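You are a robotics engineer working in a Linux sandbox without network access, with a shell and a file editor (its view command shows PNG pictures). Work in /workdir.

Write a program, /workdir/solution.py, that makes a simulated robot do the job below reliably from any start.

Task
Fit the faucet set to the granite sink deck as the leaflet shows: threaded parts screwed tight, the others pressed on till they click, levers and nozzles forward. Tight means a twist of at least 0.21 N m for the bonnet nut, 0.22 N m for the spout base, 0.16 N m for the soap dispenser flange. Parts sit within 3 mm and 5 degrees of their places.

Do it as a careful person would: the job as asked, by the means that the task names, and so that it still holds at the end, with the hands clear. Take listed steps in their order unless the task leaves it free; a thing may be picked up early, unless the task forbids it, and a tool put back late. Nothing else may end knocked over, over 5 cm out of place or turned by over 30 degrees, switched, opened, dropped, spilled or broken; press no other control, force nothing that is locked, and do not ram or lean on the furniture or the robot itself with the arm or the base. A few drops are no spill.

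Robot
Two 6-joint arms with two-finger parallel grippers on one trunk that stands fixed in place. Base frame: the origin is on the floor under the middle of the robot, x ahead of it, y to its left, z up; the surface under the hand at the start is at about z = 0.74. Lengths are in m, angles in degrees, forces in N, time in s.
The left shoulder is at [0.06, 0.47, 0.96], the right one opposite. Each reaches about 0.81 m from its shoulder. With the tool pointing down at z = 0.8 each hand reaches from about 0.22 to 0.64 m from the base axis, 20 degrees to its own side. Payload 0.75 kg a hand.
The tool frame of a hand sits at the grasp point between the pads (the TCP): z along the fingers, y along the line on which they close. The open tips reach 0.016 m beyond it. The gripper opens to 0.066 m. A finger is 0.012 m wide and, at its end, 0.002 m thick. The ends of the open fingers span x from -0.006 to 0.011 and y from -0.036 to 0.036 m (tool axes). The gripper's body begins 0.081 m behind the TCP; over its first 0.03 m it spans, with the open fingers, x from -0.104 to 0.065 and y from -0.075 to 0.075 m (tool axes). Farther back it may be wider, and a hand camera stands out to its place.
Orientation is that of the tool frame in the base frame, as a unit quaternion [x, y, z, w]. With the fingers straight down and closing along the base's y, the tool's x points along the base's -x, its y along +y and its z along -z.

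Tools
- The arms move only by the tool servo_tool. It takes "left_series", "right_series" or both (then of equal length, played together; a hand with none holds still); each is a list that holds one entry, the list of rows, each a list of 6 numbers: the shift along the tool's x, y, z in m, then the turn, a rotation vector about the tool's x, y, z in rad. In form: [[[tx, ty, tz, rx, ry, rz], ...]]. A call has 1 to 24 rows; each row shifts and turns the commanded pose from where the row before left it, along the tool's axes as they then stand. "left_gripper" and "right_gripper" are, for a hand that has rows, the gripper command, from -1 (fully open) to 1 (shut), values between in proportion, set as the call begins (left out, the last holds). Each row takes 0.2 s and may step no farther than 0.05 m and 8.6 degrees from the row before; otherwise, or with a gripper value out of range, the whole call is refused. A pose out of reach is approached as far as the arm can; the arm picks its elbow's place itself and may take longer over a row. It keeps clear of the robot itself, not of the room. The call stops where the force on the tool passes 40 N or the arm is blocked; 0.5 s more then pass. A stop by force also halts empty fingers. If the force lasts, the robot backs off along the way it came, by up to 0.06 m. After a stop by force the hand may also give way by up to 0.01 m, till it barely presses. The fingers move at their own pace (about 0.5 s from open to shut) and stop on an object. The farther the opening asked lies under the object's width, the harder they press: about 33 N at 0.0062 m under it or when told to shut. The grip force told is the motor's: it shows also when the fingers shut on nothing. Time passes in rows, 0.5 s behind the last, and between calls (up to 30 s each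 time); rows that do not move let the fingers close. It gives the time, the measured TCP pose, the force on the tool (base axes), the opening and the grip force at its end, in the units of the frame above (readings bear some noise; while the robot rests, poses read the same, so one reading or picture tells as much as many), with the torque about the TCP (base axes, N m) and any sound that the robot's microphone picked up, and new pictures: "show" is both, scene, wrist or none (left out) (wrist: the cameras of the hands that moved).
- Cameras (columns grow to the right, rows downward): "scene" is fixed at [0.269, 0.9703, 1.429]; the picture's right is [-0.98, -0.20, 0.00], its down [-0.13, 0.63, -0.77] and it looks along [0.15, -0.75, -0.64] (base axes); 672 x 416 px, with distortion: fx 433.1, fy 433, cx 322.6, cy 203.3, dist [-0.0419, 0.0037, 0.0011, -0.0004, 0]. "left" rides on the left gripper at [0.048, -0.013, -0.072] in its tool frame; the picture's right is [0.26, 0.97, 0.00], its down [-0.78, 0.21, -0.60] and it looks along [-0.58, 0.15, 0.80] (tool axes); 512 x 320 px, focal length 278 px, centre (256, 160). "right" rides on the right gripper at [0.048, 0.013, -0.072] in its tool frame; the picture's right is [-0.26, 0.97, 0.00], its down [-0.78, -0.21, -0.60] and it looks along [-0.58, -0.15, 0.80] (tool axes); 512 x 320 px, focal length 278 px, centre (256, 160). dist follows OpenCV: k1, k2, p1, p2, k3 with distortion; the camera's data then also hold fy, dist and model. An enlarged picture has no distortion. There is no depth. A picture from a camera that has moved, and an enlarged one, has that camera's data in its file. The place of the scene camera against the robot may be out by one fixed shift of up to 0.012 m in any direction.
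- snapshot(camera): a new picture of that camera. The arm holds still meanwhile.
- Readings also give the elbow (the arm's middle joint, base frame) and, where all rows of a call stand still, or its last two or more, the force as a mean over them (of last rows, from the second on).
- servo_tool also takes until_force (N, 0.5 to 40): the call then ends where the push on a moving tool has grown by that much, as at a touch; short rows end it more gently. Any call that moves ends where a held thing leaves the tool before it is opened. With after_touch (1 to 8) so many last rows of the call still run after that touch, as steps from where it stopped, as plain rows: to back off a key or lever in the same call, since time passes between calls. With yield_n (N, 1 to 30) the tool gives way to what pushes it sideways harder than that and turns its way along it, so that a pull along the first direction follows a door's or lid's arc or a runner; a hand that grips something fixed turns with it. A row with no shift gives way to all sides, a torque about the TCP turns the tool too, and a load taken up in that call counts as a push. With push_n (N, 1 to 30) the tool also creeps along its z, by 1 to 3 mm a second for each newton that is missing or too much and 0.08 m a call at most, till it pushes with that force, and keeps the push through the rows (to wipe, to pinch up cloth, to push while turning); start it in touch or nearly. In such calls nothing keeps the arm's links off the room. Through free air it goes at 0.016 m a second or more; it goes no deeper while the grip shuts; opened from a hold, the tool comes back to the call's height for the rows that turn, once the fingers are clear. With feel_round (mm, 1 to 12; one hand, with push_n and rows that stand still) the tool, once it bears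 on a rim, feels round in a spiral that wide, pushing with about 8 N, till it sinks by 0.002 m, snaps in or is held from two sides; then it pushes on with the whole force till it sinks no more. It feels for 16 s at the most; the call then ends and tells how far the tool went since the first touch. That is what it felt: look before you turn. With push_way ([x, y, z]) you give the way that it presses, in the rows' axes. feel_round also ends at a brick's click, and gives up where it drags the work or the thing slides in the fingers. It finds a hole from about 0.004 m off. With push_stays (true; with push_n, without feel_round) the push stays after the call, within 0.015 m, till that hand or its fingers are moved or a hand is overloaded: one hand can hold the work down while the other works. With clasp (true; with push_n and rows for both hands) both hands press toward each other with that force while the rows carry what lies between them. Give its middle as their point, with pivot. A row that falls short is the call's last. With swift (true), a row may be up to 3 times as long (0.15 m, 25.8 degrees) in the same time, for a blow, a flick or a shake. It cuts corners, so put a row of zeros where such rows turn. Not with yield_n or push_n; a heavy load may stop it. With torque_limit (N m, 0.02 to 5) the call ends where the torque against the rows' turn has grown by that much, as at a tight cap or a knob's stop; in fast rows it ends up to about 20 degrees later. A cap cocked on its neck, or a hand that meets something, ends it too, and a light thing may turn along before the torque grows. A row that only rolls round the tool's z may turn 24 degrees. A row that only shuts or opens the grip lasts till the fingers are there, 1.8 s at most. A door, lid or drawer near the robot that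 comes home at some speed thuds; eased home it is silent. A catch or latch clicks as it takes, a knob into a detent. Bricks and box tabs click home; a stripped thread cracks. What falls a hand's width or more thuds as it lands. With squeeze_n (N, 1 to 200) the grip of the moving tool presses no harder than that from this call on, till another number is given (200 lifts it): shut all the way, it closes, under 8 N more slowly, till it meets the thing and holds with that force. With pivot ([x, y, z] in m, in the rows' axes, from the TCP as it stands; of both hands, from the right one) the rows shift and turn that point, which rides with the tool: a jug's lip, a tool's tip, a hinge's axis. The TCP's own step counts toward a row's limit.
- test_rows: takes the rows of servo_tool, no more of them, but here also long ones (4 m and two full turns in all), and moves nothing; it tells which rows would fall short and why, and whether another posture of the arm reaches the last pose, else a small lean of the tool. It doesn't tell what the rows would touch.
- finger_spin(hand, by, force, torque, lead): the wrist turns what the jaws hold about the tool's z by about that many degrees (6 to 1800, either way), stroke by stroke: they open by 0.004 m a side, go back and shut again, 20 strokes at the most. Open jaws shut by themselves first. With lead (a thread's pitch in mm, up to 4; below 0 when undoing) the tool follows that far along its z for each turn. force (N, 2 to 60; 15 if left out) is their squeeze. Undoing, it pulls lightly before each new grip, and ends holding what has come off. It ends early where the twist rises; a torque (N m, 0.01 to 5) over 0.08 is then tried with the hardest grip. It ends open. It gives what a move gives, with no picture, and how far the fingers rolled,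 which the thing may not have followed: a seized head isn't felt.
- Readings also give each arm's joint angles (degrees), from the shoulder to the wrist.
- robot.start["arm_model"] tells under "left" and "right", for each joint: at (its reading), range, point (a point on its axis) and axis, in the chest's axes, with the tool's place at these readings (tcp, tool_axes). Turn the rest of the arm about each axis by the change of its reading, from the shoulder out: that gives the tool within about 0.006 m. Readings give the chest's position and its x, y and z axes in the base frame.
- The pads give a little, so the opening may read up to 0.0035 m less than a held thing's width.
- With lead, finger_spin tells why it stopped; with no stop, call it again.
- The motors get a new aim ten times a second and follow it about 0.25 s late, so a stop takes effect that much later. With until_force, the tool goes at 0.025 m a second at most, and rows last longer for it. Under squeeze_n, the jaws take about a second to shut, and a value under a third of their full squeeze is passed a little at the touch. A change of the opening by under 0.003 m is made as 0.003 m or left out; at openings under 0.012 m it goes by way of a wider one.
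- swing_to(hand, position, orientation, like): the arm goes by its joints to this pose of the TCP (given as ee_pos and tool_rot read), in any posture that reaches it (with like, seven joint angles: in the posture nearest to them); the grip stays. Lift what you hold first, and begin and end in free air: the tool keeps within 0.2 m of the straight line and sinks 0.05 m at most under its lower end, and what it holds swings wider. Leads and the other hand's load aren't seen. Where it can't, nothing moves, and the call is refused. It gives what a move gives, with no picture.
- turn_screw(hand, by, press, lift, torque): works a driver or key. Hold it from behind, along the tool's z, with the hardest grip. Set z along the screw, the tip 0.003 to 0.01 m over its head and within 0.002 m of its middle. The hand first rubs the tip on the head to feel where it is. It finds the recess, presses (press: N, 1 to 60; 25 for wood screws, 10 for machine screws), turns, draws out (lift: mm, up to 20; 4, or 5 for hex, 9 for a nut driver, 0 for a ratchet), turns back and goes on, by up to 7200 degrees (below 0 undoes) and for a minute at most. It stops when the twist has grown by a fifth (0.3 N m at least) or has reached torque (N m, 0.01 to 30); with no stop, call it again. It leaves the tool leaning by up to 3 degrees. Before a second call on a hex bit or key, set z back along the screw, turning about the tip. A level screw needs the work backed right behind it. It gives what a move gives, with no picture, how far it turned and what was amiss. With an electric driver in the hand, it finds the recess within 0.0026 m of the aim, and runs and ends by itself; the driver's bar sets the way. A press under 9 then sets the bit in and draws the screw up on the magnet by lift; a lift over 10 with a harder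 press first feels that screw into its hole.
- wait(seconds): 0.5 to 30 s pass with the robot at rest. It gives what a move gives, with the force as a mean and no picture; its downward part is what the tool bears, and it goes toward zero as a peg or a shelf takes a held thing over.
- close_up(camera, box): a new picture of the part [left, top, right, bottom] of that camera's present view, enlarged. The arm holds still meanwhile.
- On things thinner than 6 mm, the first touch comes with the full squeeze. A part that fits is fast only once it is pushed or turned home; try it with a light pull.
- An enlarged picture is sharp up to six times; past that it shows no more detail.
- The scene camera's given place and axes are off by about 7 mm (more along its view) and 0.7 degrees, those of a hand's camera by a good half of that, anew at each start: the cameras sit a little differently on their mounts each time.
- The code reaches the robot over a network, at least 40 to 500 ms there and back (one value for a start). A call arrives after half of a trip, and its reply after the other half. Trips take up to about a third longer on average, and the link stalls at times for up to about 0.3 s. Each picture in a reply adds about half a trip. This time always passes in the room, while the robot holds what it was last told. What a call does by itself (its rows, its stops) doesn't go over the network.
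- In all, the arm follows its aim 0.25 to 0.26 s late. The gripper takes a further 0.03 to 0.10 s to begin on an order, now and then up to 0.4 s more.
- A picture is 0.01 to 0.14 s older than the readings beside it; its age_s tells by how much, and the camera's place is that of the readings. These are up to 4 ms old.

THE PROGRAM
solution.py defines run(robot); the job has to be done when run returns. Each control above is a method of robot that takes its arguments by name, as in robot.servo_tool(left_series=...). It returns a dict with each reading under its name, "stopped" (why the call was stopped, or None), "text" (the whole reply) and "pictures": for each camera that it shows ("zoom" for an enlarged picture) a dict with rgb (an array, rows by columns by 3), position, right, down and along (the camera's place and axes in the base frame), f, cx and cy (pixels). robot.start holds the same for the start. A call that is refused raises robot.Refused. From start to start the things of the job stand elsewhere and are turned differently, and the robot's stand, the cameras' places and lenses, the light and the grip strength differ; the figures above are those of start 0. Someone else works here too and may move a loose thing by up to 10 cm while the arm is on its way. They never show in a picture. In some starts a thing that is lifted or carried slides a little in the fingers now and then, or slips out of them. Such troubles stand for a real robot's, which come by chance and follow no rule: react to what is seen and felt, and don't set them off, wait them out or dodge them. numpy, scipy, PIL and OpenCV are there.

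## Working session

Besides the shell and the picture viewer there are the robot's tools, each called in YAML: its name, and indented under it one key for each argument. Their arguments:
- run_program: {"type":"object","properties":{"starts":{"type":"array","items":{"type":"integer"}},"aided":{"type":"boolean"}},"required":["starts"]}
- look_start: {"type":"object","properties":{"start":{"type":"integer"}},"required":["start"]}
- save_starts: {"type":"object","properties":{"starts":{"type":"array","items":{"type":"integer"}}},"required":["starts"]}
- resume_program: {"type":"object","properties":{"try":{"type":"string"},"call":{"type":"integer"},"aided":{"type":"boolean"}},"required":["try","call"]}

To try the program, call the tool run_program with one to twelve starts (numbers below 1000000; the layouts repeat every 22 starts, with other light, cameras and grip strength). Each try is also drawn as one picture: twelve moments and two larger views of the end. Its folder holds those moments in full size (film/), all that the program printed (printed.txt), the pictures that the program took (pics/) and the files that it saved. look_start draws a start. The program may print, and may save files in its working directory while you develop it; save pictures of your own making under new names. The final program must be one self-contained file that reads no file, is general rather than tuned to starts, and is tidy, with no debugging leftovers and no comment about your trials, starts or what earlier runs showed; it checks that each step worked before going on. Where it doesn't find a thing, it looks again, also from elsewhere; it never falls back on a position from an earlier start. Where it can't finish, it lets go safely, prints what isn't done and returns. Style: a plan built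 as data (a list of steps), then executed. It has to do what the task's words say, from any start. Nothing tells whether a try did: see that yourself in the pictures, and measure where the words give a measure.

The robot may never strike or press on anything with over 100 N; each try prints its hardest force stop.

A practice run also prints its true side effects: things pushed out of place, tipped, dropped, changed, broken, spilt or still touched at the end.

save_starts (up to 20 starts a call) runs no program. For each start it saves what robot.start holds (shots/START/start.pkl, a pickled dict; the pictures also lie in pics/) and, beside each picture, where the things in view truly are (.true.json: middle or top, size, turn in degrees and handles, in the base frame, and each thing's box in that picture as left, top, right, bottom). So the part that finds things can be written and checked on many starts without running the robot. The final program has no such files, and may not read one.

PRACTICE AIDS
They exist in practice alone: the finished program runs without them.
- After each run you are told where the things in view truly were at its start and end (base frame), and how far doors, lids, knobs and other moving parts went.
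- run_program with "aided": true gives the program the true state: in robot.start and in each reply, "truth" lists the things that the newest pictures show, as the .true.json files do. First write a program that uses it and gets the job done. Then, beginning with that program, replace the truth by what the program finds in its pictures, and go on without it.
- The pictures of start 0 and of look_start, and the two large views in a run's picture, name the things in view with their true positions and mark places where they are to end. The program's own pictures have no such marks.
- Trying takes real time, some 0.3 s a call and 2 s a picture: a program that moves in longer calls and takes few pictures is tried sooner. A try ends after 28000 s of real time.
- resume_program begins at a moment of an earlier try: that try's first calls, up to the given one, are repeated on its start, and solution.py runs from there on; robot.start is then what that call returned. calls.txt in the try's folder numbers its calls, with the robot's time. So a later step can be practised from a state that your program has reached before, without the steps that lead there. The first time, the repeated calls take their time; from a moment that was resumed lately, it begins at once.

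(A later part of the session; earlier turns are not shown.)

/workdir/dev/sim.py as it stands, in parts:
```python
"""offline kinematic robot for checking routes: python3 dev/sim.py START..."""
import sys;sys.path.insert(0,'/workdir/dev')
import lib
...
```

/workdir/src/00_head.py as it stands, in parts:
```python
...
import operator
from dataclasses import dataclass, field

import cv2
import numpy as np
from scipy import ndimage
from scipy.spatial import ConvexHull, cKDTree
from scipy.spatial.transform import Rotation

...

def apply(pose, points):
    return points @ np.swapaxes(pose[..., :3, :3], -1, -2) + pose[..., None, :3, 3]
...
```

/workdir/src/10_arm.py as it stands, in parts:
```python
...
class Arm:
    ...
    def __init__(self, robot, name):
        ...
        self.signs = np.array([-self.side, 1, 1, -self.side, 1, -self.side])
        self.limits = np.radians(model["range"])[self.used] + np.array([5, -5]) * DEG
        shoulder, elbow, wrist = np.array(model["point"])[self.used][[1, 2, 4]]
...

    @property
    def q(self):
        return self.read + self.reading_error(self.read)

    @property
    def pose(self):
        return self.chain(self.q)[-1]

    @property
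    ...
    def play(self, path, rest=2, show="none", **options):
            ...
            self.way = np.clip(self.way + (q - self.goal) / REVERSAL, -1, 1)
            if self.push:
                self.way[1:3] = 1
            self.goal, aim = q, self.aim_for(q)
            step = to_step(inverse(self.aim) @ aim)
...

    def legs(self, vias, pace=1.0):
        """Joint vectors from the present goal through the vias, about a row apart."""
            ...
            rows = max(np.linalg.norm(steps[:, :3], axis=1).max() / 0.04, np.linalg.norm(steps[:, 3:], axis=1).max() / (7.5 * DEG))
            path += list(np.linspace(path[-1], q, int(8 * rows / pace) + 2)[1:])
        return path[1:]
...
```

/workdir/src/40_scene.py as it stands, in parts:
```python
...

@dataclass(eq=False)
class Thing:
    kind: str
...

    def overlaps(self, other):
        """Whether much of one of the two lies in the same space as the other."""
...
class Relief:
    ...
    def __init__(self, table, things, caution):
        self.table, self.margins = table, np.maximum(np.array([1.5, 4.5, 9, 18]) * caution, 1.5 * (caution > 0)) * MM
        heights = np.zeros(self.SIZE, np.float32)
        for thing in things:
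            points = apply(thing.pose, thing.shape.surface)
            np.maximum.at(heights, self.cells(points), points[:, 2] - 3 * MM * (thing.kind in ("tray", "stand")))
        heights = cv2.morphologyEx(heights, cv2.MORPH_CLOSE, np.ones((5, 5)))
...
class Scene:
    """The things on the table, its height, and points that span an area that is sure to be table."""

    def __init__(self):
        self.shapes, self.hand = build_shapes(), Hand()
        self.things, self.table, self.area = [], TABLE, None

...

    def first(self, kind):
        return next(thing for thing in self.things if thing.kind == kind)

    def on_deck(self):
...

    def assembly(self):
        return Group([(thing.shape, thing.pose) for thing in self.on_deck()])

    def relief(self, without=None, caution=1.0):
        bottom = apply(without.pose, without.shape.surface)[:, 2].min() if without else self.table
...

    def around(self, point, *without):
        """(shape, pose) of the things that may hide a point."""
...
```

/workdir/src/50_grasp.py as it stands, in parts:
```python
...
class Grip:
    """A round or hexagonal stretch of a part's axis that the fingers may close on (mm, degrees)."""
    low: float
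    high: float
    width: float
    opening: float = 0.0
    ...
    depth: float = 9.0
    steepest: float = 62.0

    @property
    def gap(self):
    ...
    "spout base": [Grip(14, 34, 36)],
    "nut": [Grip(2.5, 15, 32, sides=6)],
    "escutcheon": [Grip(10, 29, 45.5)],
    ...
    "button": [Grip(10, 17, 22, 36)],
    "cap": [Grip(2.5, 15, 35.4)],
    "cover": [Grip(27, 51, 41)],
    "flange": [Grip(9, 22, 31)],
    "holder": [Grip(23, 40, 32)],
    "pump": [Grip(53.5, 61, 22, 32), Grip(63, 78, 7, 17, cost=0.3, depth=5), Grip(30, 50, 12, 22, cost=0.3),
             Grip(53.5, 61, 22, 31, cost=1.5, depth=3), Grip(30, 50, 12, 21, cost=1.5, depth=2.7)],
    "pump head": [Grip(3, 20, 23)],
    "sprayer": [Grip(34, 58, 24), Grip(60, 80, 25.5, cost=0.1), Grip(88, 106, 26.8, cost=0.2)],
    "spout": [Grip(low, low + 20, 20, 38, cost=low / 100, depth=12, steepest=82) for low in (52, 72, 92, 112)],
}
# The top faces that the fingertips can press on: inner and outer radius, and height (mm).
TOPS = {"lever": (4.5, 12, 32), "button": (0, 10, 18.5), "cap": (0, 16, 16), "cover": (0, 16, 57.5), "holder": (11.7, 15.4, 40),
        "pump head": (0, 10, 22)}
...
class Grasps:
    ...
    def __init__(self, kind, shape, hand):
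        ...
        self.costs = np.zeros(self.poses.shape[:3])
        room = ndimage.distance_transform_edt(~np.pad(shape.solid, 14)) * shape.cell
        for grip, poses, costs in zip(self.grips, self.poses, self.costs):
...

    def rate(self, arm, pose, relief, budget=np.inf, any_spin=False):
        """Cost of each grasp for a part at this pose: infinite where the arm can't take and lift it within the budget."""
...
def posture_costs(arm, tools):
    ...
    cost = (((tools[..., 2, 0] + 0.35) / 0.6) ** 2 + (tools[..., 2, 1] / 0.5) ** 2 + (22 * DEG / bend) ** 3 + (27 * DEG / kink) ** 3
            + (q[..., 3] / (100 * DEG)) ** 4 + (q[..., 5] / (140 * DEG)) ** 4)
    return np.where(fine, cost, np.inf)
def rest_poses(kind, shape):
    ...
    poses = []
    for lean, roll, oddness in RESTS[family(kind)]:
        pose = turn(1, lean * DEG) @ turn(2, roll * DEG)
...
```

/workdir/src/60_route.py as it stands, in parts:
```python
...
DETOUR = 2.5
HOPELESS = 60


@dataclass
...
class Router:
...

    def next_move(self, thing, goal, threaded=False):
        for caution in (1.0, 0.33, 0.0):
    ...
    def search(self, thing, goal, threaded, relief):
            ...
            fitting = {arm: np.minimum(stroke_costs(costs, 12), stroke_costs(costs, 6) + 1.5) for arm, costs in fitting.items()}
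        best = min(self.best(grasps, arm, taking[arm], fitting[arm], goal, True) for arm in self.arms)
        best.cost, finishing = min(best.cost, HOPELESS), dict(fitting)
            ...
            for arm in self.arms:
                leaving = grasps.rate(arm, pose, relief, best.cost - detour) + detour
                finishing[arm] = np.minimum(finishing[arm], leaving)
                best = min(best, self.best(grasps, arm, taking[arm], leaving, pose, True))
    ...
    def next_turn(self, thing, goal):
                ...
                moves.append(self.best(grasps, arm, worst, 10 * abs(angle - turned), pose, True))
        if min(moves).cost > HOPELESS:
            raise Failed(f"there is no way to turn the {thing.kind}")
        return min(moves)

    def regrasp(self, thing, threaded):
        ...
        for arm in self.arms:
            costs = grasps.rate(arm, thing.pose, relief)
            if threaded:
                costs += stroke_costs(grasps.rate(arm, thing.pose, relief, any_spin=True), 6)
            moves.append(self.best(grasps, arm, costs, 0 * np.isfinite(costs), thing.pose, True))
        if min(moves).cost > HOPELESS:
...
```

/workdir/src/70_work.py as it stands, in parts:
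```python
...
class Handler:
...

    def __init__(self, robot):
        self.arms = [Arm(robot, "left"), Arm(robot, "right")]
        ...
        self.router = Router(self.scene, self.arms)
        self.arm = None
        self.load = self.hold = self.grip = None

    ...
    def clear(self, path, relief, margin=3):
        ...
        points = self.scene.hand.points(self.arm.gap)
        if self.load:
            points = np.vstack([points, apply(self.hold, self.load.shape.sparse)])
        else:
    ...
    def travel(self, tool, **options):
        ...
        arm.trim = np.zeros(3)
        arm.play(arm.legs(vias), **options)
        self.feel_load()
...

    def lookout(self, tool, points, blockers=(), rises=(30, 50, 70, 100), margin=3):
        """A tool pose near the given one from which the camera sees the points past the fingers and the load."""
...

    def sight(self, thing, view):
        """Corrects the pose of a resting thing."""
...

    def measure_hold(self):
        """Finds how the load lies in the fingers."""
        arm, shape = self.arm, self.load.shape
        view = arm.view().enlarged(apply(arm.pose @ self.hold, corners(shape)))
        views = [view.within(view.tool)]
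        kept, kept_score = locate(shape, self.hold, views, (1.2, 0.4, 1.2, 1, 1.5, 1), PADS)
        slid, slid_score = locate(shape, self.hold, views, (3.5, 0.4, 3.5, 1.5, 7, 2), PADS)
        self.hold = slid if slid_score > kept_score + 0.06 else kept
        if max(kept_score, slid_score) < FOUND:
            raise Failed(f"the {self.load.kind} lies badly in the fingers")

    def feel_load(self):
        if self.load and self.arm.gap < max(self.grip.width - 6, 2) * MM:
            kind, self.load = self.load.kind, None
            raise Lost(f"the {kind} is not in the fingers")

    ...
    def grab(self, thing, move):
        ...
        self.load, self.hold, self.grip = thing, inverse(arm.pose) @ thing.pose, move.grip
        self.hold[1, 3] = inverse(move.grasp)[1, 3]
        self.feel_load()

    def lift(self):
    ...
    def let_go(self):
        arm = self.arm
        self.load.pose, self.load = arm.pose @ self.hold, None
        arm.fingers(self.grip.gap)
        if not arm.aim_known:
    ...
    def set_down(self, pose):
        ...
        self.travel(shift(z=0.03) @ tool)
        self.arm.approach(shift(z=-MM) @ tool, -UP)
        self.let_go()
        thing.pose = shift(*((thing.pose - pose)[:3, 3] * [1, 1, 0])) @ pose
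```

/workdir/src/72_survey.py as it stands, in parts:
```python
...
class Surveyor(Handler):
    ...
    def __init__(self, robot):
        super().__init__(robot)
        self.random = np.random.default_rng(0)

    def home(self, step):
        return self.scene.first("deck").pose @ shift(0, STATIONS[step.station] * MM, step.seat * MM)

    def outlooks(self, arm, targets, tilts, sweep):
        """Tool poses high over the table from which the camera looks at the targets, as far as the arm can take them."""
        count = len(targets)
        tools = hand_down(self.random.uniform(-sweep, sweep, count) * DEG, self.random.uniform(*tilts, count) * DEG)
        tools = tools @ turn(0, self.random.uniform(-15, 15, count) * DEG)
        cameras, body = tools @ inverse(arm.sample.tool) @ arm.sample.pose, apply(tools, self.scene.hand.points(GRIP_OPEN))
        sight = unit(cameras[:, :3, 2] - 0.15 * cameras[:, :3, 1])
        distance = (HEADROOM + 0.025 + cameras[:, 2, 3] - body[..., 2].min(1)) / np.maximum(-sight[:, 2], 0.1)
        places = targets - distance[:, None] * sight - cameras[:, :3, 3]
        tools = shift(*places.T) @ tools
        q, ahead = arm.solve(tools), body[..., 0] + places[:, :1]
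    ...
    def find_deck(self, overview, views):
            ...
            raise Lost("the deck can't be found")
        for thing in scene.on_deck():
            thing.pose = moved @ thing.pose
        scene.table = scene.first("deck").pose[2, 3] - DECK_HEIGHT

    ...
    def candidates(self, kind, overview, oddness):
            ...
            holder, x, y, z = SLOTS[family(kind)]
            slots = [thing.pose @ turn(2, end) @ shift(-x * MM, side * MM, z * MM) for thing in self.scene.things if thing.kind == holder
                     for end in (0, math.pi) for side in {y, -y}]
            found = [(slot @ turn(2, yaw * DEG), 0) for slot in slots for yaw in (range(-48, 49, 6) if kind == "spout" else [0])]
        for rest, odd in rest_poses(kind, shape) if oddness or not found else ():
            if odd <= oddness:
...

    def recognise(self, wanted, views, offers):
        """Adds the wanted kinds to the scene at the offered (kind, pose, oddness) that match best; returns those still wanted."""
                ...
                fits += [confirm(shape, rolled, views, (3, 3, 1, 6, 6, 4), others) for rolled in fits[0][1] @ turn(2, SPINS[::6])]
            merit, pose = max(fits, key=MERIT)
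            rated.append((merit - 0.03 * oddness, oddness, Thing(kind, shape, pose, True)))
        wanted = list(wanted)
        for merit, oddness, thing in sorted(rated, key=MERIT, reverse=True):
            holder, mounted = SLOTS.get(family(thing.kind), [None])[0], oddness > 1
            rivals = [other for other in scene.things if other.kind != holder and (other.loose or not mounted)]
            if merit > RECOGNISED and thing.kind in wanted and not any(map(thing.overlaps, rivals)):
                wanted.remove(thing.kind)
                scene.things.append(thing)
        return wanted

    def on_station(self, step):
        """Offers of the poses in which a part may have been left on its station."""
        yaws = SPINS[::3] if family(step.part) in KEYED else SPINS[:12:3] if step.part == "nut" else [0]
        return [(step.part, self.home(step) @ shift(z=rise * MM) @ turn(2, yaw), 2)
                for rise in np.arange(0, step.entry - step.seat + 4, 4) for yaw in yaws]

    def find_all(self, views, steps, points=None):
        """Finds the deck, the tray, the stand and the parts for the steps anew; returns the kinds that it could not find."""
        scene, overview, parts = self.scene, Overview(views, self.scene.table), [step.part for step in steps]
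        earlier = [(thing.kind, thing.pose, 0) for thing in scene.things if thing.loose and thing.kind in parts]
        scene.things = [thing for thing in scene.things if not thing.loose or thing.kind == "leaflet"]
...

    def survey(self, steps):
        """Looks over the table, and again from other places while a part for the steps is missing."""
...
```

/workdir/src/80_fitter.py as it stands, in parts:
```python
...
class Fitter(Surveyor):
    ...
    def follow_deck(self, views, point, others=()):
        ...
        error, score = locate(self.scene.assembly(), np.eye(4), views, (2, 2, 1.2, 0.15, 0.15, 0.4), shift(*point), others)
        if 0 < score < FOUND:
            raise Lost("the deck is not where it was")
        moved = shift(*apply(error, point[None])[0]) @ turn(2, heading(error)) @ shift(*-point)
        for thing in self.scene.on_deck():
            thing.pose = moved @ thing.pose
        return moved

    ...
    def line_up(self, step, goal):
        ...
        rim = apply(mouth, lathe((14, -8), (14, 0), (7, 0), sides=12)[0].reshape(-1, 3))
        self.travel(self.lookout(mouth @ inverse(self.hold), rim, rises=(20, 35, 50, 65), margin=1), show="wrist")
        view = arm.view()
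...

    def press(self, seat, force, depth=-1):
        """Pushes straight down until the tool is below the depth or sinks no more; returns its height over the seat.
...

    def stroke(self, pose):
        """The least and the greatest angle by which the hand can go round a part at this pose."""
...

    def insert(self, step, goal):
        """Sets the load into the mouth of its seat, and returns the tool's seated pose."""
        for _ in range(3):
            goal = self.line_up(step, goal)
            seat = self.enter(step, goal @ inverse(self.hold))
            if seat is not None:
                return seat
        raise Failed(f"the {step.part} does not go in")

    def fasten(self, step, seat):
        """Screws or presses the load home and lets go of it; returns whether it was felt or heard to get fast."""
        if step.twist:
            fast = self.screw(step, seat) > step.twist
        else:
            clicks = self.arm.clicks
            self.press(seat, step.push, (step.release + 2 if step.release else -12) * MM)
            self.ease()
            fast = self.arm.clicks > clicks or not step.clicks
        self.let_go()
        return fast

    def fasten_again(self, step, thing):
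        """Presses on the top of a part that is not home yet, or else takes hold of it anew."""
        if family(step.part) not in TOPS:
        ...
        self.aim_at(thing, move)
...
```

View /workdir/tmp/a.png

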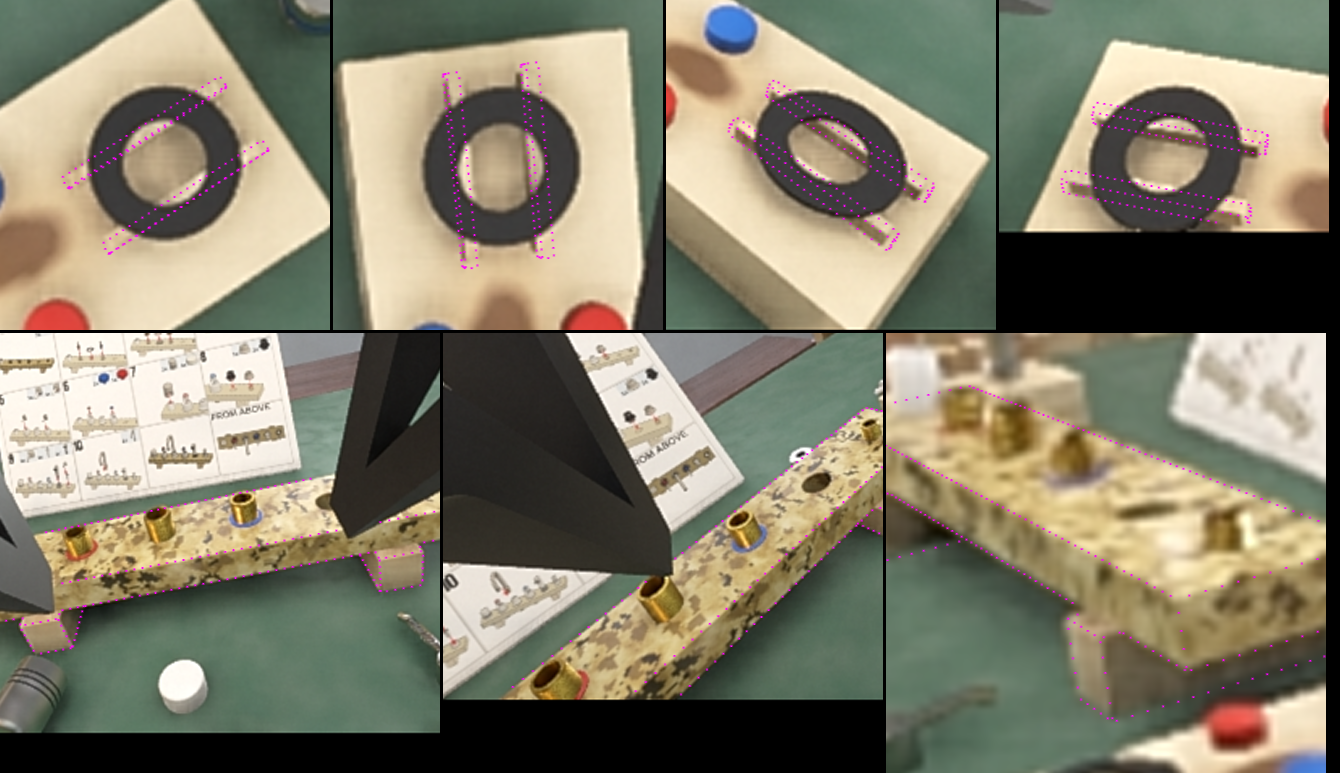

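```bash
cd /workdir; cp -r src tmp/src_033; cat > tmp/e1.py <<'E'
import sys;sys.path.insert(0,'/workdir/dev')
from ed import *
# ---- head
f='src/00_head.py'
sub(f,"from dataclasses import dataclass, field\n","from dataclasses import dataclass\n")
sub(f,"from scipy import ndimage\n","from scipy import ndimage\nfrom scipy.optimize import linear_sum_assignment\n")
sub(f,'''def apply(pose, points):''','''def about(frame, motion):
    """A motion that is given in a frame, as seen from outside."""
    return frame @ motion @ inverse(frame)


def apply(pose, points):''')
# ---- arm
f='src/10_arm.py'
sub(f,"np.array([5, -5]) * DEG","np.outer([5, 1.5, 5, 5, 5, 5], [1, -1]) * DEG")
sub(f,'''            if self.push:
                self.way[1:3] = 1
''','''            if self.push:
                self.way[1:3] = np.sign(self.push)
''')
sub(f,'''    def legs(self, vias, pace=1.0):''','''    def journey(self, path, **options):
        """Like play, but swings through the stretches with a straight wrist, which rows can't always pass."""
        straight = np.abs(np.array(path)[:, 4]) < 10 * DEG
        if not straight.any() or straight[-1]:
            return self.play(path, **options)
        first = straight.argmax()
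        after = first + straight[first:].argmin()
        self.play(path[:first])
        if not self.cut_short:
            self.swing(path[after])
            self.journey(path[after:], **options)
        return self.reply

    def legs(self, vias):''')
sub(f,"int(8 * rows / pace) + 2","int(8 * rows) + 2")
# ---- shapes
f='src/15_shapes.py'
sub(f,'''        "stand": Shape(''','''        "rails": Shape(*[block("wood", (x - 31, x + 31), (y - 2, y + 2), (38, 45)) for x in (-84.5, 84.5) for y in (-13, 13)]),
        "stand": Shape(''')
sub(f,"DECK_HEIGHT = 68 * MM\n","DECK_HEIGHT = 68 * MM\nDECK_FOOT = 160 * MM\n")
# ---- scene
f='src/40_scene.py'
sub(f,'''    def overlaps(self, other):''','''    @property
    def is_part(self):
        return self.loose and self.kind not in FIXTURES

    def moved(self, motion):
        return Thing(self.kind, self.shape, motion @ self.pose, self.loose)

    def overlaps(self, other):''')
sub(f,'''@dataclass(eq=False)
class Thing:''','''FIXTURES = ("tray", "rails", "stand", "leaflet")
# The robot's own body fills the space up to this x and z.
BODY = (0.185, 0.835)


@dataclass(eq=False)
class Thing:''')
sub(f,'''        heights = np.zeros(self.SIZE, np.float32)
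''','''        heights = np.zeros(self.SIZE, np.float32)
        heights[:round((BODY[0] - self.CORNER[0]) / self.CELL)] = BODY[1]
''')
sub(f,'''(thing.kind in ("tray", "stand"))''','''(thing.kind in FIXTURES)''')
sub(f,'''    """The things on the table, its height, and points that span an area that is sure to be table."""''','''    """The things on the table, those that are lost from sight, its height, and points that span an area that is sure to be table."""''')
sub(f,"self.things, self.table, self.area = [], TABLE, None","self.things, self.unseen, self.table, self.area = [], [], TABLE, None")
between(f,"    def relief(self, without=None","    def around(",'''    def relief(self, without=None, caution=1.0, things=None):
        bottom = apply(without.pose, without.shape.surface)[:, 2].min() if without else self.table
        things = [thing for thing in things or self.things + self.unseen if thing is not without]
        return Relief(np.clip(bottom, self.table - 1.5 * MM, self.table), things, caution)

''')
# ---- grasps
f='src/50_grasp.py'
sub(f,'''    """A round or hexagonal stretch of a part's axis that the fingers may close on (mm, degrees)."""''','''    """A round or hexagonal stretch of a part's axis that the fingers may close on (mm, degrees).

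    Only a firm grip serves to fasten the part.
    """''')
sub(f,"    steepest: float = 62.0\n","    steepest: float = 62.0\n    firm: bool = True\n")
sub(f,'"nut": [Grip(2.5, 15, 32, sides=6)],','"nut": [Grip(2.5, 15, 32, sides=6), Grip(2.5, 15, 36, 48, cost=2, firm=False)],')
sub(f,'"cap": [Grip(2.5, 15, 35.4)],','"cap": [Grip(2.5, 15, 35.4), Grip(10, 16, 35.4, 45, cost=2, depth=3.5, firm=False)],')
sub(f,'"holder": [Grip(23, 40, 32)],','"holder": [Grip(23, 40, 32), Grip(33, 40, 31, 41, cost=2, depth=3.5, firm=False)],')
sub(f,'"pump head": [Grip(3, 20, 23)],','"pump head": [Grip(3, 20, 23), Grip(14, 21, 23, 33, cost=2, depth=3.5, firm=False)],')
sub(f,'Grip(88, 106, 26.8, cost=0.2)],','Grip(88, 106, 26.8, cost=0.2),\n                Grip(34, 58, 24, 31, cost=1.5), Grip(10, 28, 20, 28, cost=2, firm=False)],')
sub(f,'''for low in (52, 72, 92, 112)],
''','''for low in (52, 72, 92, 112)],
    "air gap body": [Grip(12, 32, 30)],
    "soap stud": [Grip(4, 15, 20)],
''')
sub(f,"    for lean, roll, oddness in RESTS[family(kind)]:","    for lean, roll, oddness in RESTS.get(family(kind), ()):")
between(f,"        room = ndimage.distance_transform_edt","    def rate(",'''        self.flimsy = np.reshape([0 if grip.firm else np.inf for grip in self.grips], (-1, 1, 1))
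        for grip, poses, costs in zip(self.grips, self.poses, self.costs):
            costs += grip.cost
            if kind == "spout":
                costs += np.where(np.abs(np.cos(SPINS)) < 0.6, (np.cos(SPINS) / 0.3) ** 2, np.inf)[:, None]
            if grip.sides:
                costs[np.abs(wrap(SPINS - math.pi / 2, 2 * math.pi / grip.sides)) > DEG] = np.inf
            points = np.vstack([hand.points(gap) - [0, 0, back] for gap in ((grip.width + 7) * MM, grip.gap) for back in (0, 15 * MM)])
            room = self.room(shape, 0, poses if self.keyed else poses[:1], points, np.tile(np.array([0.5, 0.5, 6])[hand.margins], 4))
            costs += np.where(room < 0, np.inf, 0)
            if self.keyed:
                room = self.room(shape, grip.width / 2 + 2.5, poses, hand.points(grip.width * MM), 0)
                costs += np.where(room < 1.5, np.inf, np.maximum(4 - room, 0) / 1.5)

    @staticmethod
    def room(shape, radius, poses, points, needed):
        """By how many mm points of the hand clear, at each pose, what a shape has outside a radius (mm) of its axis."""
        across = (np.indices(shape.solid.shape[:2]).T - 1) * shape.cell + shape.low[:2]
        solid = shape.solid & (np.linalg.norm(across, axis=-1).T >= radius * MM)[..., None]
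        room = ndimage.distance_transform_edt(~np.pad(solid, 14)) * shape.cell / MM
        cells = (np.clip(shape.cells(apply(row, points)) + 14, 0, np.array(room.shape) - 1) for row in poses)
        return np.array([(room[tuple(np.moveaxis(row, -1, 0))] - needed).min(-1) for row in cells])

''')
sub(f,"+ (q[..., 3] / (100 * DEG)) ** 4 + (q[..., 5] / (140 * DEG)) ** 4)","+ (q[..., 1] / (67 * DEG)) ** 20 + (q[..., 3] / (100 * DEG)) ** 4 + (q[..., 5] / (140 * DEG)) ** 4)")
# ---- routes
f='src/60_route.py'
sub(f,"HOPELESS = 60\n","HOPELESS = 60\nRING_TILT = 20 * DEG\n")
between(f,"    def next_move(","        best = min(self.best(grasps, arm, taking[arm], fitting[arm]",'''    @staticmethod
    def cheapest(moves, what):
        if min(moves).cost >= HOPELESS:
            raise Failed(f"there is no way to {what}")
        return min(moves)

    def next_move(self, thing, goal, step):
        for caution in (1.0, 0.33, 0.0):
            move = self.search(thing, goal, step, self.scene.relief(thing, caution))
            if move.cost < HOPELESS:
                break
        return self.cheapest([move], f"bring the {thing.kind}")

    def search(self, thing, goal, step, relief):
        grasps = self.grasps(thing)
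        taking = {arm: grasps.rate(arm, thing.pose, relief) for arm in self.arms}
        fitting = {arm: grasps.rate(arm, goal, relief, any_spin=not grasps.keyed) + grasps.flimsy for arm in self.arms}
        if step.twist:
            fitting = {arm: np.minimum(stroke_costs(costs, 12), stroke_costs(costs, 6) + 1.5) for arm, costs in fitting.items()}
        if step.ring:
            fitting = {arm: np.roll(costs, -round(RING_TILT / (5 * DEG)), 2) for arm, costs in fitting.items()}
''')
sub(f,"leaving = grasps.rate(arm, pose, relief, best.cost - detour) + detour\n","leaving = grasps.rate(arm, pose, relief, best.cost - detour) + detour + grasps.flimsy\n")
sub(f,'''        if min(moves).cost > HOPELESS:
            raise Failed(f"there is no way to turn the {thing.kind}")
        return min(moves)
''','''        return self.cheapest(moves, f"turn the {thing.kind}")
''')
sub(f,'''        if min(moves).cost > HOPELESS:
            raise Failed(f"there is no way to take hold of the {thing.kind}")
        return min(moves)
''','''        return self.cheapest(moves, f"take hold of the {thing.kind}")
''')
sub(f,'''        if min(moves).cost > HOPELESS:
            raise Failed(f"there is no way to press on the {thing.kind}")
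        return min(moves)
''','''        return self.cheapest(moves, f"press on the {thing.kind}")

    def drag(self, handle, motion):
        """The move that holds a thing on the deck while the deck makes a motion."""
        scene, grasps = self.scene, self.grasps(handle)
        after = [thing if thing.loose else thing.moved(motion) for thing in scene.things if thing is not handle]
        ends = (handle.pose, scene.relief(handle)), (motion @ handle.pose, scene.relief(things=after))
        costs = {arm: sum(grasps.rate(arm, *end) for end in ends) + grasps.flimsy for arm in self.arms}
        return min(self.best(grasps, arm, costs[arm], np.zeros_like(costs[arm]), motion @ handle.pose, True) for arm in self.arms)

    def clear_away(self, thing, coming):
        """The move that takes a part to a spot which stays free when other things come."""
        grasps, moves = self.grasps(thing), [Move(HOPELESS, *[None] * 5)]
        later = self.scene.relief(thing, things=self.scene.things + coming)
        taking = {arm: np.minimum(*[grasps.rate(arm, thing.pose, self.scene.relief(thing, caution)) + risk for caution, risk in ((1, 0), (0.33, 3))])
                  for arm in self.arms}
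        for (pose, detour), arm in itertools.product(self.stopovers(thing, later), self.arms):
            if min(moves).cost > DETOUR + 1 + taking[arm].min():
                leaving = grasps.rate(arm, shift(z=2.5 * MM) @ pose, later, min(moves).cost - detour - grasps.shared(taking[arm]), grasps.round)
                moves.append(self.best(grasps, arm, taking[arm], leaving + detour, pose, False))
        return self.cheapest(moves, f"clear the {thing.kind} away")
''')
sub(f,'''            costs = grasps.rate(arm, thing.pose, relief)
            if threaded:''','''            costs = grasps.rate(arm, thing.pose, relief) + grasps.flimsy
            if threaded:''')
sub(f,"0 * np.isfinite(costs)","np.zeros_like(costs)")
# ---- handling
f='src/70_work.py'
sub(f,'''        self.arm = None
''','''        self.random = np.random.default_rng(0)
        self.arm = None
''')
sub(f,"        arm.play(arm.legs(vias), **options)","        arm.journey(arm.legs(vias), **options)")
between(f,"    def lookout(","    def sight(",'''    @staticmethod
    def places_near(tool, rises):
        """Tool poses above and behind the given one, and how far off each is."""
        back = unit(tool[:3, 0] * [1, 1, 0])
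        offsets = np.array(list(itertools.product(range(-45, 130, 15), range(-30, 35, 15), rises))) * MM
        offsets = offsets @ [back, np.cross(UP, back), UP]
        return list(zip(shift(*offsets.T) @ tool, 4 * np.linalg.norm(offsets, axis=1)))

    def cameras(self, arm, yaws, tilts):
        """Tool poses at the origin, and for each the place of the camera and its free line of sight."""
        tools = hand_down(yaws * DEG, tilts * DEG) @ turn(0, self.random.uniform(-15, 15, len(yaws)) * DEG)
        cameras = tools @ inverse(arm.sample.tool) @ arm.sample.pose
        return tools, cameras[:, :3, 3], unit(cameras[:, :3, 2] - 0.15 * cameras[:, :3, 1])

    def places_round(self, thing):
        """Tool poses of any orientation that look obliquely at a thing, and how awkward each is."""
        arm, count = self.arm, 900
        tools, eyes, sights = self.cameras(arm, self.random.uniform(-180, 180, count), self.random.uniform(-75, 35, count))
        farther = self.random.uniform(0, 0.1, count)
        tools = shift(*(thing.middle - eyes - (0.11 + 1.5 * thing.shape.radius + farther)[:, None] * sights).T) @ tools
        awkward = 0.5 + 1.5 * farther + 0.5 * np.abs(sights[:, 2] + 0.72)
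        return list(zip(*(values[arm.comfortable(arm.solve(tools))] for values in (tools, awkward))))

    def lookout(self, places, points, blockers=(), margin=3):
        """Of (tool pose, cost), the free pose from which the camera best sees the points past the fingers and the load."""
        arm, relief = self.arm, self.scene.relief(self.load)
        view = arm.sample.with_gap(arm.gap if self.load else (1 - arm.grip) / 2 * GRIP_OPEN)
        views = [view.within(view.tool @ inverse(tool)) for tool, _ in places]
        hopes = np.array([moved.shows(points).mean() - cost for moved, (_, cost) in zip(views, places)])
        options = []
        for index in np.argsort(-hopes):
            if options and (len(options) > 50 or hopes[index] < max(options, key=MERIT)[0]):
                break
            tool, cost = places[index]
            q = arm.solve(tool)
            if arm.comfortable(q) and self.clear(q[None], relief, margin):
                in_front = list(blockers) + ([(self.load.shape, tool @ self.hold)] if self.load else [])
                options.append((views[index].shows(points, in_front).mean() - cost, tool))
        if not options:
            raise Failed("no place to look from")
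        return max(options, key=MERIT)[1]

    def look_at(self, thing, tool=None):
        """A view of the thing, from near a tool pose if that shows enough of it."""
        points = apply(thing.pose, thing.shape.sparse)
        places = self.places_round(thing) + (self.places_near(tool, (30, 50, 70, 100)) if tool is not None else [])
        self.arm.set_gap(GRIP_OPEN)
        self.travel(self.lookout(places, points[::len(points) // 60 + 1], self.scene.around(thing.middle, thing)), show="wrist")
        return self.arm.view()

''')
between(f,"    def measure_hold(","    def feel_load(",'''    def measure_hold(self):
        """Finds how the load lies in the fingers, as far as it can be seen."""
        arm, load = self.arm, self.load
        view = arm.view().enlarged(apply(arm.pose @ self.hold, corners(load.shape)))
        others = [(shape, inverse(view.tool) @ pose) for shape, pose in self.scene.around(view.tool[:3, 3], load)]
        guesses = [(0.06, (1.2, 0.4, 1.2, 1, 1.5, 1), PADS), (0, (3.5, 0.4, 3.5, 1.5, 7, 2), PADS)]
        if not self.router.grasps(load).round:
            guesses.append((0, (1, 1, 1, 1, 1, 9), self.hold @ shift(z=self.grip.low * MM)))
        fits = [(locate(load.shape, self.hold, [view.within(view.tool)], spread, frame, others), favour) for favour, spread, frame in guesses]
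        (hold, score), _ = max(fits, key=lambda fit: fit[0][1] + fit[1])
        if 0 < score < FOUND:
            raise Failed(f"the {load.kind} lies badly in the fingers")
        self.hold = hold

''')
sub(f,'''        self.hold[1, 3] = inverse(move.grasp)[1, 3]
        self.feel_load()
''','''        self.hold[1, 3], arm.clicks = inverse(move.grasp)[1, 3], 0
        self.feel_load()
''')
sub(f,'''        self.load.pose, self.load = arm.pose @ self.hold, None
''','''        if self.load.loose:
            self.load.pose = arm.pose @ self.hold
        self.load = None
''')
sub(f,'''        self.arm.approach(shift(z=-MM) @ tool, -UP)
        self.let_go()
        thing.pose = shift(*((thing.pose - pose)[:3, 3] * [1, 1, 0])) @ pose
''','''        self.arm.approach(shift(z=-MM) @ tool, -UP)
        self.let_go()
        thing.pose = shift(*((thing.pose - pose)[:3, 3] * [1, 1, 0])) @ pose

    def pick_up(self, thing, move):
        """Takes and lifts a thing; returns False if the move has to be planned anew."""
        if not self.aim_at(thing, move):
            return False
        self.grab(thing, move)
        self.lift()
        return True
''')
# ---- survey
f='src/72_survey.py'
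between(f,"    def __init__(self, robot):","    def home(","")
between(f,"        count = len(targets)\n","        tools = shift(*places.T) @ tools",'''        count = len(targets)
        tools, eyes, sights = self.cameras(arm, self.random.uniform(-sweep, sweep, count), self.random.uniform(*tilts, count))
        body = apply(tools, self.scene.hand.points(GRIP_OPEN))
        distance = (HEADROOM + 0.025 + eyes[:, 2] - body[..., 2].min(1)) / np.maximum(-sights[:, 2], 0.1)
        places = targets - distance[:, None] * sights - eyes
''')
between(f,"        for rest, odd in rest_poses(kind, shape) if oddness","    def recognise(",'''        for poses, odd in self.lying(kind) if oddness or not found else ():
            found += [(pose, odd) for pose in overview.search(shape, poses, 5)] if odd <= oddness else []
        return found

    def lying(self, kind):
        """For each way that a part can rest: its poses at all headings, and how unusual it is."""
        shape = self.scene.shapes[kind]
        for rest, oddness in rest_poses(kind, shape):
            period = 2 * math.pi if family(kind) in KEYED or abs(rest[2, 2]) < 0.99 else math.pi / 3 if kind == "nut" else 0
            yield turned(shape, rest, period), oddness

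    def on_top(self, kind, overview):
        """Offers of the poses in which a part may have fallen on the deck, the tray or the stand."""
        scene, shape, offers = self.scene, self.scene.shapes[kind], []
        for top, (poses, _) in itertools.product([thing for thing in scene.things if thing.kind in ("deck", "tray", "stand")], self.lying(kind)):
            height = top.pose[2, 3] + top.shape.high[2] - scene.table
            found = [Thing(kind, shape, pose) for pose in overview.search(shape, shift(z=height) @ poses, 60)]
            found = [thing for thing in found if (np.abs(apply(inverse(top.pose), thing.middle[None])[0, :2]) < top.shape.high[:2]).all()]
            offers += [(kind, thing.pose, 2) for thing in found
                       if not any(thing.overlaps(other) for other in scene.on_deck() if other is not top)][:3]
        return offers

''')
between(f,"            merit, pose = max(fits, key=MERIT)\n","    def on_station(",'''            merit, pose = max(fits, key=MERIT)
            thing, holders = Thing(kind, shape, pose, True), ["tray", "stand"] if oddness > 1 else SLOTS.get(family(kind), [])[:1]
            gain = merit - 0.03 * oddness - RECOGNISED
            if gain > 0:
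                rivals = [other for other in scene.things if other.kind not in holders and (other.loose or oddness < 2)]
                rated.append((gain - sum(0.2 if other.kind == "leaflet" else 1 for other in rivals if thing.overlaps(other)), thing))
        places = []
        for gain, thing in sorted(rated, key=MERIT, reverse=True):
            place = next((place for place in places if thing.overlaps(next(iter(place.values()))[1])), None)
            if place is not None:
                place.setdefault(thing.kind, (gain, thing))
            elif gain > 0:
                places.append({thing.kind: (gain, thing)})
        gains = np.reshape([max(place.get(kind, [0])[0], 0) for kind in wanted for place in places], (len(wanted), len(places)))
        chosen = {row: places[column][wanted[row]][1] for row, column in zip(*linear_sum_assignment(gains, maximize=True)) if gains[row, column]}
        scene.things += chosen.values()
        return [kind for row, kind in enumerate(wanted) if row not in chosen]

''')
between(f,"        return [(step.part, self.home(step) @ shift(z=rise * MM)","    def find_all(",'''        poses = [shift(z=rise * MM) @ turn(2, yaw) for rise in np.arange(0, step.entry - step.seat + 4, 4) for yaw in yaws]
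        if step.ring:
            poses += [shift(z=(step.entry + 1) * MM) @ turn(2, yaw) @ shift(-12 * MM) @ turn(1, tilt * DEG) @ shift(14 * MM)
                      for yaw in SPINS[::6] for tilt in (15, 22, 29, 36)]
        return [(step.part, self.home(step) @ pose, 2) for pose in poses]

''')
between(f,"        earlier = [(thing.kind, thing.pose, 0)","    def survey(",'''        known = [thing for thing in scene.things + scene.unseen if thing.is_part]
        earlier = [(thing.kind, thing.pose, 0) for thing in known]
        scene.things = [thing for thing in scene.things if not thing.loose or thing.kind == "leaflet"]
        scene.unseen = known
        self.find_deck(overview, views)
        if points is not None:
            self.find_leaflet(points)
        self.recognise(["tray", "stand"], views, [(kind, *offer) for kind in ("tray", "stand") for offer in self.candidates(kind, overview, 0)])
        overview.blot_out([thing for thing in scene.things if thing.shape.radius > 0.1])
        parts = self.recognise(parts, views, [offer for offer in earlier if offer[0] != steps[0].part])
        for oddness in (1,) if earlier else (0, 1):
            offers = [(kind, *offer) for kind in sorted(set(parts)) for offer in self.candidates(kind, overview, oddness)]
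            offers += [offer for offer in earlier + self.on_station(steps[0]) if offer[0] in parts] if earlier else []
            parts = self.recognise(parts, views, offers)
        if earlier and steps[0].part in parts:
            parts = self.recognise(parts, views, self.on_top(steps[0].part, Overview(views, scene.table)))
        scene.things += [Thing("rails", scene.shapes["rails"], thing.pose, True) for thing in scene.things if thing.kind == "tray"]
        scene.unseen = [thing for thing in known if thing.kind in parts and not any(map(thing.overlaps, scene.of_kind(thing.kind)))]
        return parts

''')
sub('src/40_scene.py','''    def first(self, kind):
        return next(thing for thing in self.things if thing.kind == kind)
''','''    def of_kind(self, *kinds):
        return [thing for thing in self.things if thing.kind in kinds]

    @property
    def deck(self):
        return self.of_kind("deck")[0]
''')
sub(f,'scene.first("deck")','scene.deck',None)
sub(f,'[thing for thing in scene.things if thing.kind in ("deck", "tray", "stand")]','scene.of_kind("deck", "tray", "stand")')
sub(f,'for thing in scene.things if thing.kind == "tray"]','for thing in scene.of_kind("tray")]')
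sub(f,'for thing in self.scene.things if thing.kind == holder\n','for thing in self.scene.of_kind(holder)\n')
# ---- plan
f='src/75_plan.py'
sub(f,'''clicks if it has a catch. A part that the fingers can't follow all the way is released over its seat (mm).
''','''clicks if it has a catch. A part that the fingers can't follow all the way is released over its seat (mm).
    A ring is hooked on at a slant, and a part that swivels can still be turned in its seat.
''')
sub(f,"    release: float = 0.0\n","    release: float = 0.0\n    ring: bool = False\n    swivels: bool = False\n")
sub(f,"push=8, release=5)","push=10, release=5, ring=True)")
sub(f,'50, 45, 39, clicks=True)','50, 45, 39, clicks=True, swivels=True)')
sub(f,'26, -4, -4, push=10)','26, -4, -4, push=10, swivels=True)')
# ---- fitter
f='src/80_fitter.py'
sub(f,'''        if 0 < score < FOUND:
            raise Lost("the deck''','''        if 0 < score < FOUND:
            raise Lost("the deck''')
sub(f,"self.lookout(mouth @ inverse(self.hold), rim, rises=(20, 35, 50, 65), margin=1)","self.lookout(self.places_near(mouth @ inverse(self.hold), (20, 35, 50, 65)), rim, margin=1)")
sub(f,'''    def press(self, seat, force, depth=-1):''','''    def hook(self, step, goal):
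        """Hooks a slanting ring on its stud by the low side, rolls it level about that, and returns the tool's seated pose.

        A ring tips in the fingers at the least touch, so it would jam if it were lowered straight.
        """
        arm, seat, ahead = self.arm, goal @ inverse(self.hold), -unit(goal[:3, 2] * [1, 1, 0])
        mouth = shift(z=(step.entry - step.seat - 1.5) * MM) @ seat
        for height in (24, 16, 10, 5.5, 2):
            arm.glide(shift(*(height * UP - 5 * ahead) * MM) @ mouth, step=0.006)
            arm.learn_trim((0.6, 0.6, 0.6))
        for forward, height in ((3, 1.5), (3.5, -1), (4, -3.5), (2, -6), (0, -8.5)):
            arm.glide(shift(*(height * UP + forward * ahead) * MM) @ mouth, step=0.003, show="wrist")
            arm.learn_trim((0, 0, 0.3))
            self.feel_load()
            self.measure_hold()
        if angle_between((arm.pose @ self.hold)[:3, 2], UP) > 22 * DEG:
            arm.glide(shift(z=0.03) @ mouth)
            raise Failed(f"the {step.part} does not go on")
        return seat

    def face(self, goal):
        """Turns the load about its axis until it points as the goal does; returns the turn."""
        arm, turned = self.arm, np.eye(4)
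        for _ in range(3):
            self.measure_hold()
            pose = arm.pose @ self.hold
            error = heading(inverse(pose) @ goal)
            if abs(error) < 1.2 * DEG:
                break
            fix = about(shift(*pose[:3, 3]), turn(2, error))
            arm.glide(fix @ arm.target, step=0.003, show="wrist")
            turned = fix @ turned
        return turned

    def press(self, seat, force, depth=-1):''')
sub(f,'''    def stroke(self, pose):''','''    def pull_off(self):
        """Pulls the load straight up until its catch lets go."""
        arm, start = self.arm, self.arm.target
        for arm.push in range(-4, -37, -4):
            arm.glide(shift(z=0.003) @ start, step=0.003)
            if arm.cut_short or (arm.pose - start)[2, 3] > 0.008:
                break
        arm.push = 0

    def stroke(self, pose):''')
between(f,"    def insert(","    def fasten_again(",'''    def insert(self, step, goal):
        """Sets the load into the mouth of its seat, and returns the tool's seated pose."""
        self.arm.clicks = 0
        if step.ring:
            closing = (goal @ inverse(self.hold))[:3, 1]
            slant = about(shift(*goal[:3, 3] + 1.5 * MM * UP), from_step(np.r_[0, 0, 0, -RING_TILT * closing]))
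            return self.hook(step, self.line_up(step, slant @ goal))
        for _ in range(3):
            goal = self.line_up(step, goal)
            seat = self.enter(step, goal @ inverse(self.hold))
            if seat is not None:
                return self.face(goal) @ seat if family(step.part) in KEYED else seat
        raise Failed(f"the {step.part} does not go in")

    def fasten(self, step, seat):
        """Screws or presses the load home and lets go of it; returns whether it was felt or heard to get fast."""
        arm, twist = self.arm, 0.0
        if step.twist:
            twist = self.screw(step, seat)
        else:
            if arm.clicks < 1 or not step.clicks:
                self.press(seat, step.push, (step.release + 2 if step.release else -12) * MM)
            self.ease()
        self.let_go()
        return twist >= step.twist and (arm.clicks > 0 or not step.clicks)

''')
sub(f,"            return self.fasten(step, shift(z=(self.home(step) - thing.pose)[2, 3]) @ self.arm.target)\n","            return self.fasten(step, shift(z=(self.home(step) - thing.pose)[2, 3]) @ self.arm.target) or not step.twist\n")
sub(f,'''            arm.play(arm.through(thing.pose @ turn(2, angles) @ inverse(thing.pose) @ start))
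''','''            arm.play(arm.through(about(thing.pose, turn(2, angles)) @ start), show="wrist")
            self.face(move.pose)
''')
between(f,"    def check(",None,'''    def inspect(self, step, thing, tool):
        """Finds the pose of a part on its station, if it can from near a tool pose."""
        view = self.look_at(thing, tool)
        self.follow_deck([view], thing.pose[:3, 3], [(thing.shape, thing.pose)])
        home = self.home(step)
        expected = home @ turn(2, heading(inverse(home) @ thing.pose))
        details = corners(thing.shape) if thing.shape.radius < 0.08 else np.array(list(itertools.product((-0.02, 0.02), (-0.02, 0.02), (0, 0.06))))
        views, others = [view, view.enlarged(apply(expected, details))], self.scene.around(thing.middle, thing)
        spread = (0.4, 0.4, 3, 0.7, 0.7, 1 if self.router.grasps(thing).round else 10)
        pose, score = locate(thing.shape, expected, views, spread, expected, others)
        if score < FOUND:
            raise Lost(f"the {step.part} is not on its station")
        thing.pose = pose

    def check(self, step, thing):
        """Looks at a part on its station, and returns its height over its seat and its turn from forward."""
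        try:
            self.inspect(step, thing, self.arm.target)
        except Lost:
            self.inspect(step, thing, None)
        home = self.home(step)
        return (thing.pose - home)[2, 3], heading(inverse(home) @ thing.pose) if family(step.part) in KEYED else 0.0
''')
open('/workdir/src/85_deck.py','w').write('''# ---------------------------------------------------------------- making room behind the deck

HANDLES = ("air gap body", "cap", "cover", "soap stud", "holder")
AWKWARD = 5.0
ASTRAY = 40 * MM


def swung(deck, side, distance):
    """The deck's pose once the foot on one side has come forward by a distance, while the other has stayed."""
    return about(deck @ shift(0, -side * DECK_FOOT), turn(2, side * np.sign(deck[0, 0]) * distance / (2 * DECK_FOOT))) @ deck


class Shifter(Fitter):
    """Slides the deck forward, end by end, when it keeps the hands from a part behind it, and back again later."""

    def __init__(self, robot):
        super().__init__(robot)
        self.deck_place, self.returns_left = None, 6

    def under(self, deck, things, margin):
        """The things that the deck would meet or cover at a pose."""
        return [thing for thing in things
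                if (np.abs(apply(inverse(deck) @ thing.pose, thing.shape.sparse)) < [0.047 + margin, 0.244, 0.068]).all(1).any()]

    def fits(self, *decks):
        fixtures = self.scene.of_kind(*FIXTURES)
        return not any(self.under(deck, fixtures, 0.01) or abs(heading(inverse(self.deck_place) @ deck)) > 20 * DEG for deck in decks)

    def on_deck_at(self, deck):
        return [thing.moved(deck @ inverse(self.scene.deck.pose)) for thing in self.scene.on_deck()]

    def pull_for(self, thing):
        """The side to pull first, and the deck's pose then and in the end, to get at a part; None if that is not called for."""
        scene, grasps, deck = self.scene, self.router.grasps(thing), self.scene.deck.pose

        def awkwardness(pose):
            relief = scene.relief(thing, things=scene.of_kind(*FIXTURES) + self.on_deck_at(pose))
            return min(grasps.rate(arm, thing.pose, relief, AWKWARD).min() for arm in self.arms)

        if thing.middle[0] < deck[0, 3] + 0.05 or awkwardness(deck) < AWKWARD:
            return None
        enough = min(awkwardness(shift(-0.25) @ deck) + 1, AWKWARD)
        pulls = itertools.combinations_with_replacement(np.arange(0, 0.121, 0.02), 2)
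        for (short, long), side in itertools.product(sorted(pulls, key=lambda pull: sum(pull) + 0.6 * pull[1])[1:], (1, -1)):
            halfway = swung(deck, side, long)
            end = swung(halfway, -side, short)
            if self.fits(halfway, end) and awkwardness(end) < enough:
                return side, swung(halfway, side, 0.008), shift(-0.008) @ end
        return None

    def way_back(self):
        """The side to push and the deck's pose then, if it is astray and nothing lies behind it any more."""
        deck = self.scene.deck.pose
        behind = self.under(shift(0.08) @ self.deck_place, [thing for thing in self.scene.things if thing.is_part], 0.08)
        feet = np.array([[0, DECK_FOOT, 0], [0, -DECK_FOOT, 0]])
        astray = (apply(self.deck_place, feet) - apply(deck, feet))[:, 0]
        side = 1 - 2 * astray.argmax()
        back = swung(deck, side, -astray.max())
        if astray.max() < ASTRAY or not self.returns_left or not self.fits(back) or any(thing.middle[0] > deck[0, 3] for thing in behind):
            return None
        self.returns_left -= 1
        return side, back, back

    def drag(self, side, pose):
        """Takes the deck by a thing on one side, and swings it to a pose."""
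        scene, deck = self.scene, self.scene.deck.pose
        handles = [thing for thing in scene.on_deck() if thing.kind in HANDLES and side * (inverse(deck) @ thing.pose)[1, 3] > 0]
        move, handle = min(((self.router.drag(handle, pose @ inverse(deck)), handle) for handle in handles), key=MERIT)
        if move.cost >= HOPELESS:
            return False
        self.use(move.arm)
        self.follow_deck([self.look_at(handle, handle.pose @ move.grasp)], handle.middle)
        self.grab(handle, move)
        pivot, angle = scene.deck.pose @ shift(0, -side * DECK_FOOT), heading(inverse(deck) @ pose)
        motions = about(pivot, turn(2, np.linspace(0, angle, int(abs(angle) / (0.6 * DEG)) + 2)[1:]))
        self.arm.play(self.arm.through(motions @ self.arm.target))
        lag = (self.arm.pose - self.arm.target)[:3, 3] * [1, 1, 0]
        scene.move_deck(shift(*lag) @ motions[-1])
        self.arm.glide(shift(*lag) @ self.arm.target)
        self.let_go()
        return True

    def make_room(self, thing, steps):
        """Shifts the deck as far as it is needed to get at a part, after clearing away the parts in front of it."""
        scene = self.scene
        if self.deck_place is None:
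            self.deck_place = scene.deck.pose
        shifting = self.pull_for(thing) or self.way_back()
        if not shifting:
            return False
        side, halfway, end = shifting
        for _ in range(12):
            ahead = [other for other in scene.things if other.is_part and (other.middle - scene.deck.middle)[0] < 0]
            in_the_way = self.under(halfway, ahead, 0.018) + self.under(end, ahead, 0.018)
            if not in_the_way:
                break
            move = self.router.clear_away(in_the_way[0], [*self.on_deck_at(shift(-0.02) @ halfway), *self.on_deck_at(shift(-0.02) @ end)])
            if self.pick_up(in_the_way[0], move):
                self.set_down(move.pose)
        if in_the_way or not self.drag(side, halfway):
            return False
        self.survey(steps)
        return True
''')
sub('src/40_scene.py','''    def assembly(self):''','''    def move_deck(self, motion):
        for thing in self.on_deck():
            thing.pose = motion @ thing.pose

    def assembly(self):''')
sub('src/80_fitter.py','''        for thing in self.scene.on_deck():
            thing.pose = moved @ thing.pose
''','''        self.scene.move_deck(moved)
''')
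sub('src/72_survey.py','''        for thing in scene.on_deck():
            thing.pose = moved @ thing.pose
''','''        scene.move_deck(moved)
''')
f='src/90_job.py'
sub(f,"TURN_TOLERANCE = 3 * DEG\n","TURN_TOLERANCE = 2.5 * DEG\nLOCKED_TURN_TOLERANCE = 4.2 * DEG\n")
sub(f,"class Job(Fitter):","class Job(Shifter):")
sub(f,"self.troubles = (Failed, robot.Refused)","self.troubles = (Failed, robot.Refused, ArithmeticError, LookupError, ValueError, cv2.error)")
between(f,"    def fetch(","    def free_hand(",'''    def part_for(self, step):
        things = [thing for thing in self.scene.of_kind(step.part) if thing.loose]
        if not things:
            raise Lost(f"the {step.part} can't be found")
        return min(things, key=lambda thing: np.linalg.norm((thing.pose - self.home(step))[:3, 3]))

    def mount(self, step, thing, latched=False):
        """Brings a part to its station, by as many moves as that takes, and fastens it; returns whether it got fast."""
        for _ in range(8):
            move = self.router.next_move(thing, shift(z=step.release * MM) @ self.home(step), step)
            if self.aim_at(thing, move):
                self.grab(thing, move)
                if latched:
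                    self.pull_off()
                self.lift()
                if move.final:
                    return self.fasten(step, self.insert(step, shift(z=-step.release * MM) @ move.pose))
                self.set_down(move.pose)
                latched = False
        raise Failed(f"the {step.part} can't be brought to its station")

    def finish(self, step, thing, fast):
        """Checks a part on its station, and presses, turns or refits it until it sits right."""
        presses = 0
        for _ in range(14):
            height, turned = self.check(step, thing)
            if step.swivels and abs(turned) > TURN_TOLERANCE:
                self.straighten(step, thing)
            elif abs(turned) > LOCKED_TURN_TOLERANCE:
                fast = self.mount(step, thing, latched=True)
            elif fast and height < HEIGHT_TOLERANCE + presses * MM:
                return
            elif presses < 3:
                fast, presses = self.fasten_again(step, thing), presses + 1
            else:
                break
        raise Failed(f"the {step.part} does not sit right")

    def fit(self, step):
        for _ in range(6):
            if not self.make_room(self.part_for(step), self.to_do):
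                break
        thing = self.part_for(step)
        on_station = np.linalg.norm((thing.pose - self.home(step))[:2, 3]) < 4 * MM and thing.pose[2, 2] > math.cos(5 * DEG)
        self.finish(step, thing, not on_station and self.mount(step, thing))
        home = self.home(step)
        thing.pose, thing.loose = home @ turn(2, heading(inverse(home) @ thing.pose)), False

''')
sub(f,"        if self.load:\n            self.set_down","        if self.load and not self.load.loose:\n            self.let_go()\n        elif self.load:\n            self.set_down")
E
python3 tmp/e1.py && grep -n 'first(' src/*.py dev/*.py tmp/q[1345].py | cut -c1-140
```

```text
dev/world1.py:17:    sc=_w2();sc.table=.7362;D=sc.first('deck');D.pose=shift(-.001,.0003,0)@D.pose
dev/world1.py:18:    for k,y in STATIONS.items(): sc.first(k).pose=D.pose@shift(0,y*MM,0)
tmp/q3.py:17:    W=world(sys.argv[1],int(sys.argv[2]));s=PLAN[int(sys.argv[2])];t=part(W,s);a=W.arms[0];print(t.kind,fmt(t.pose[:3,3]),"deck
tmp/q4.py:6:    W=world(d,0);sc=W.scene;deck=sc.first('deck').pose;row=[]
tmp/q4.py:13:    print(d[4:],len(sc.things),fmt(deck[:2,3]),'leaf',fmt(sc.first('leaflet').pose[0,3]-deck[0,3]),'; '.join(row),flush=True)
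```

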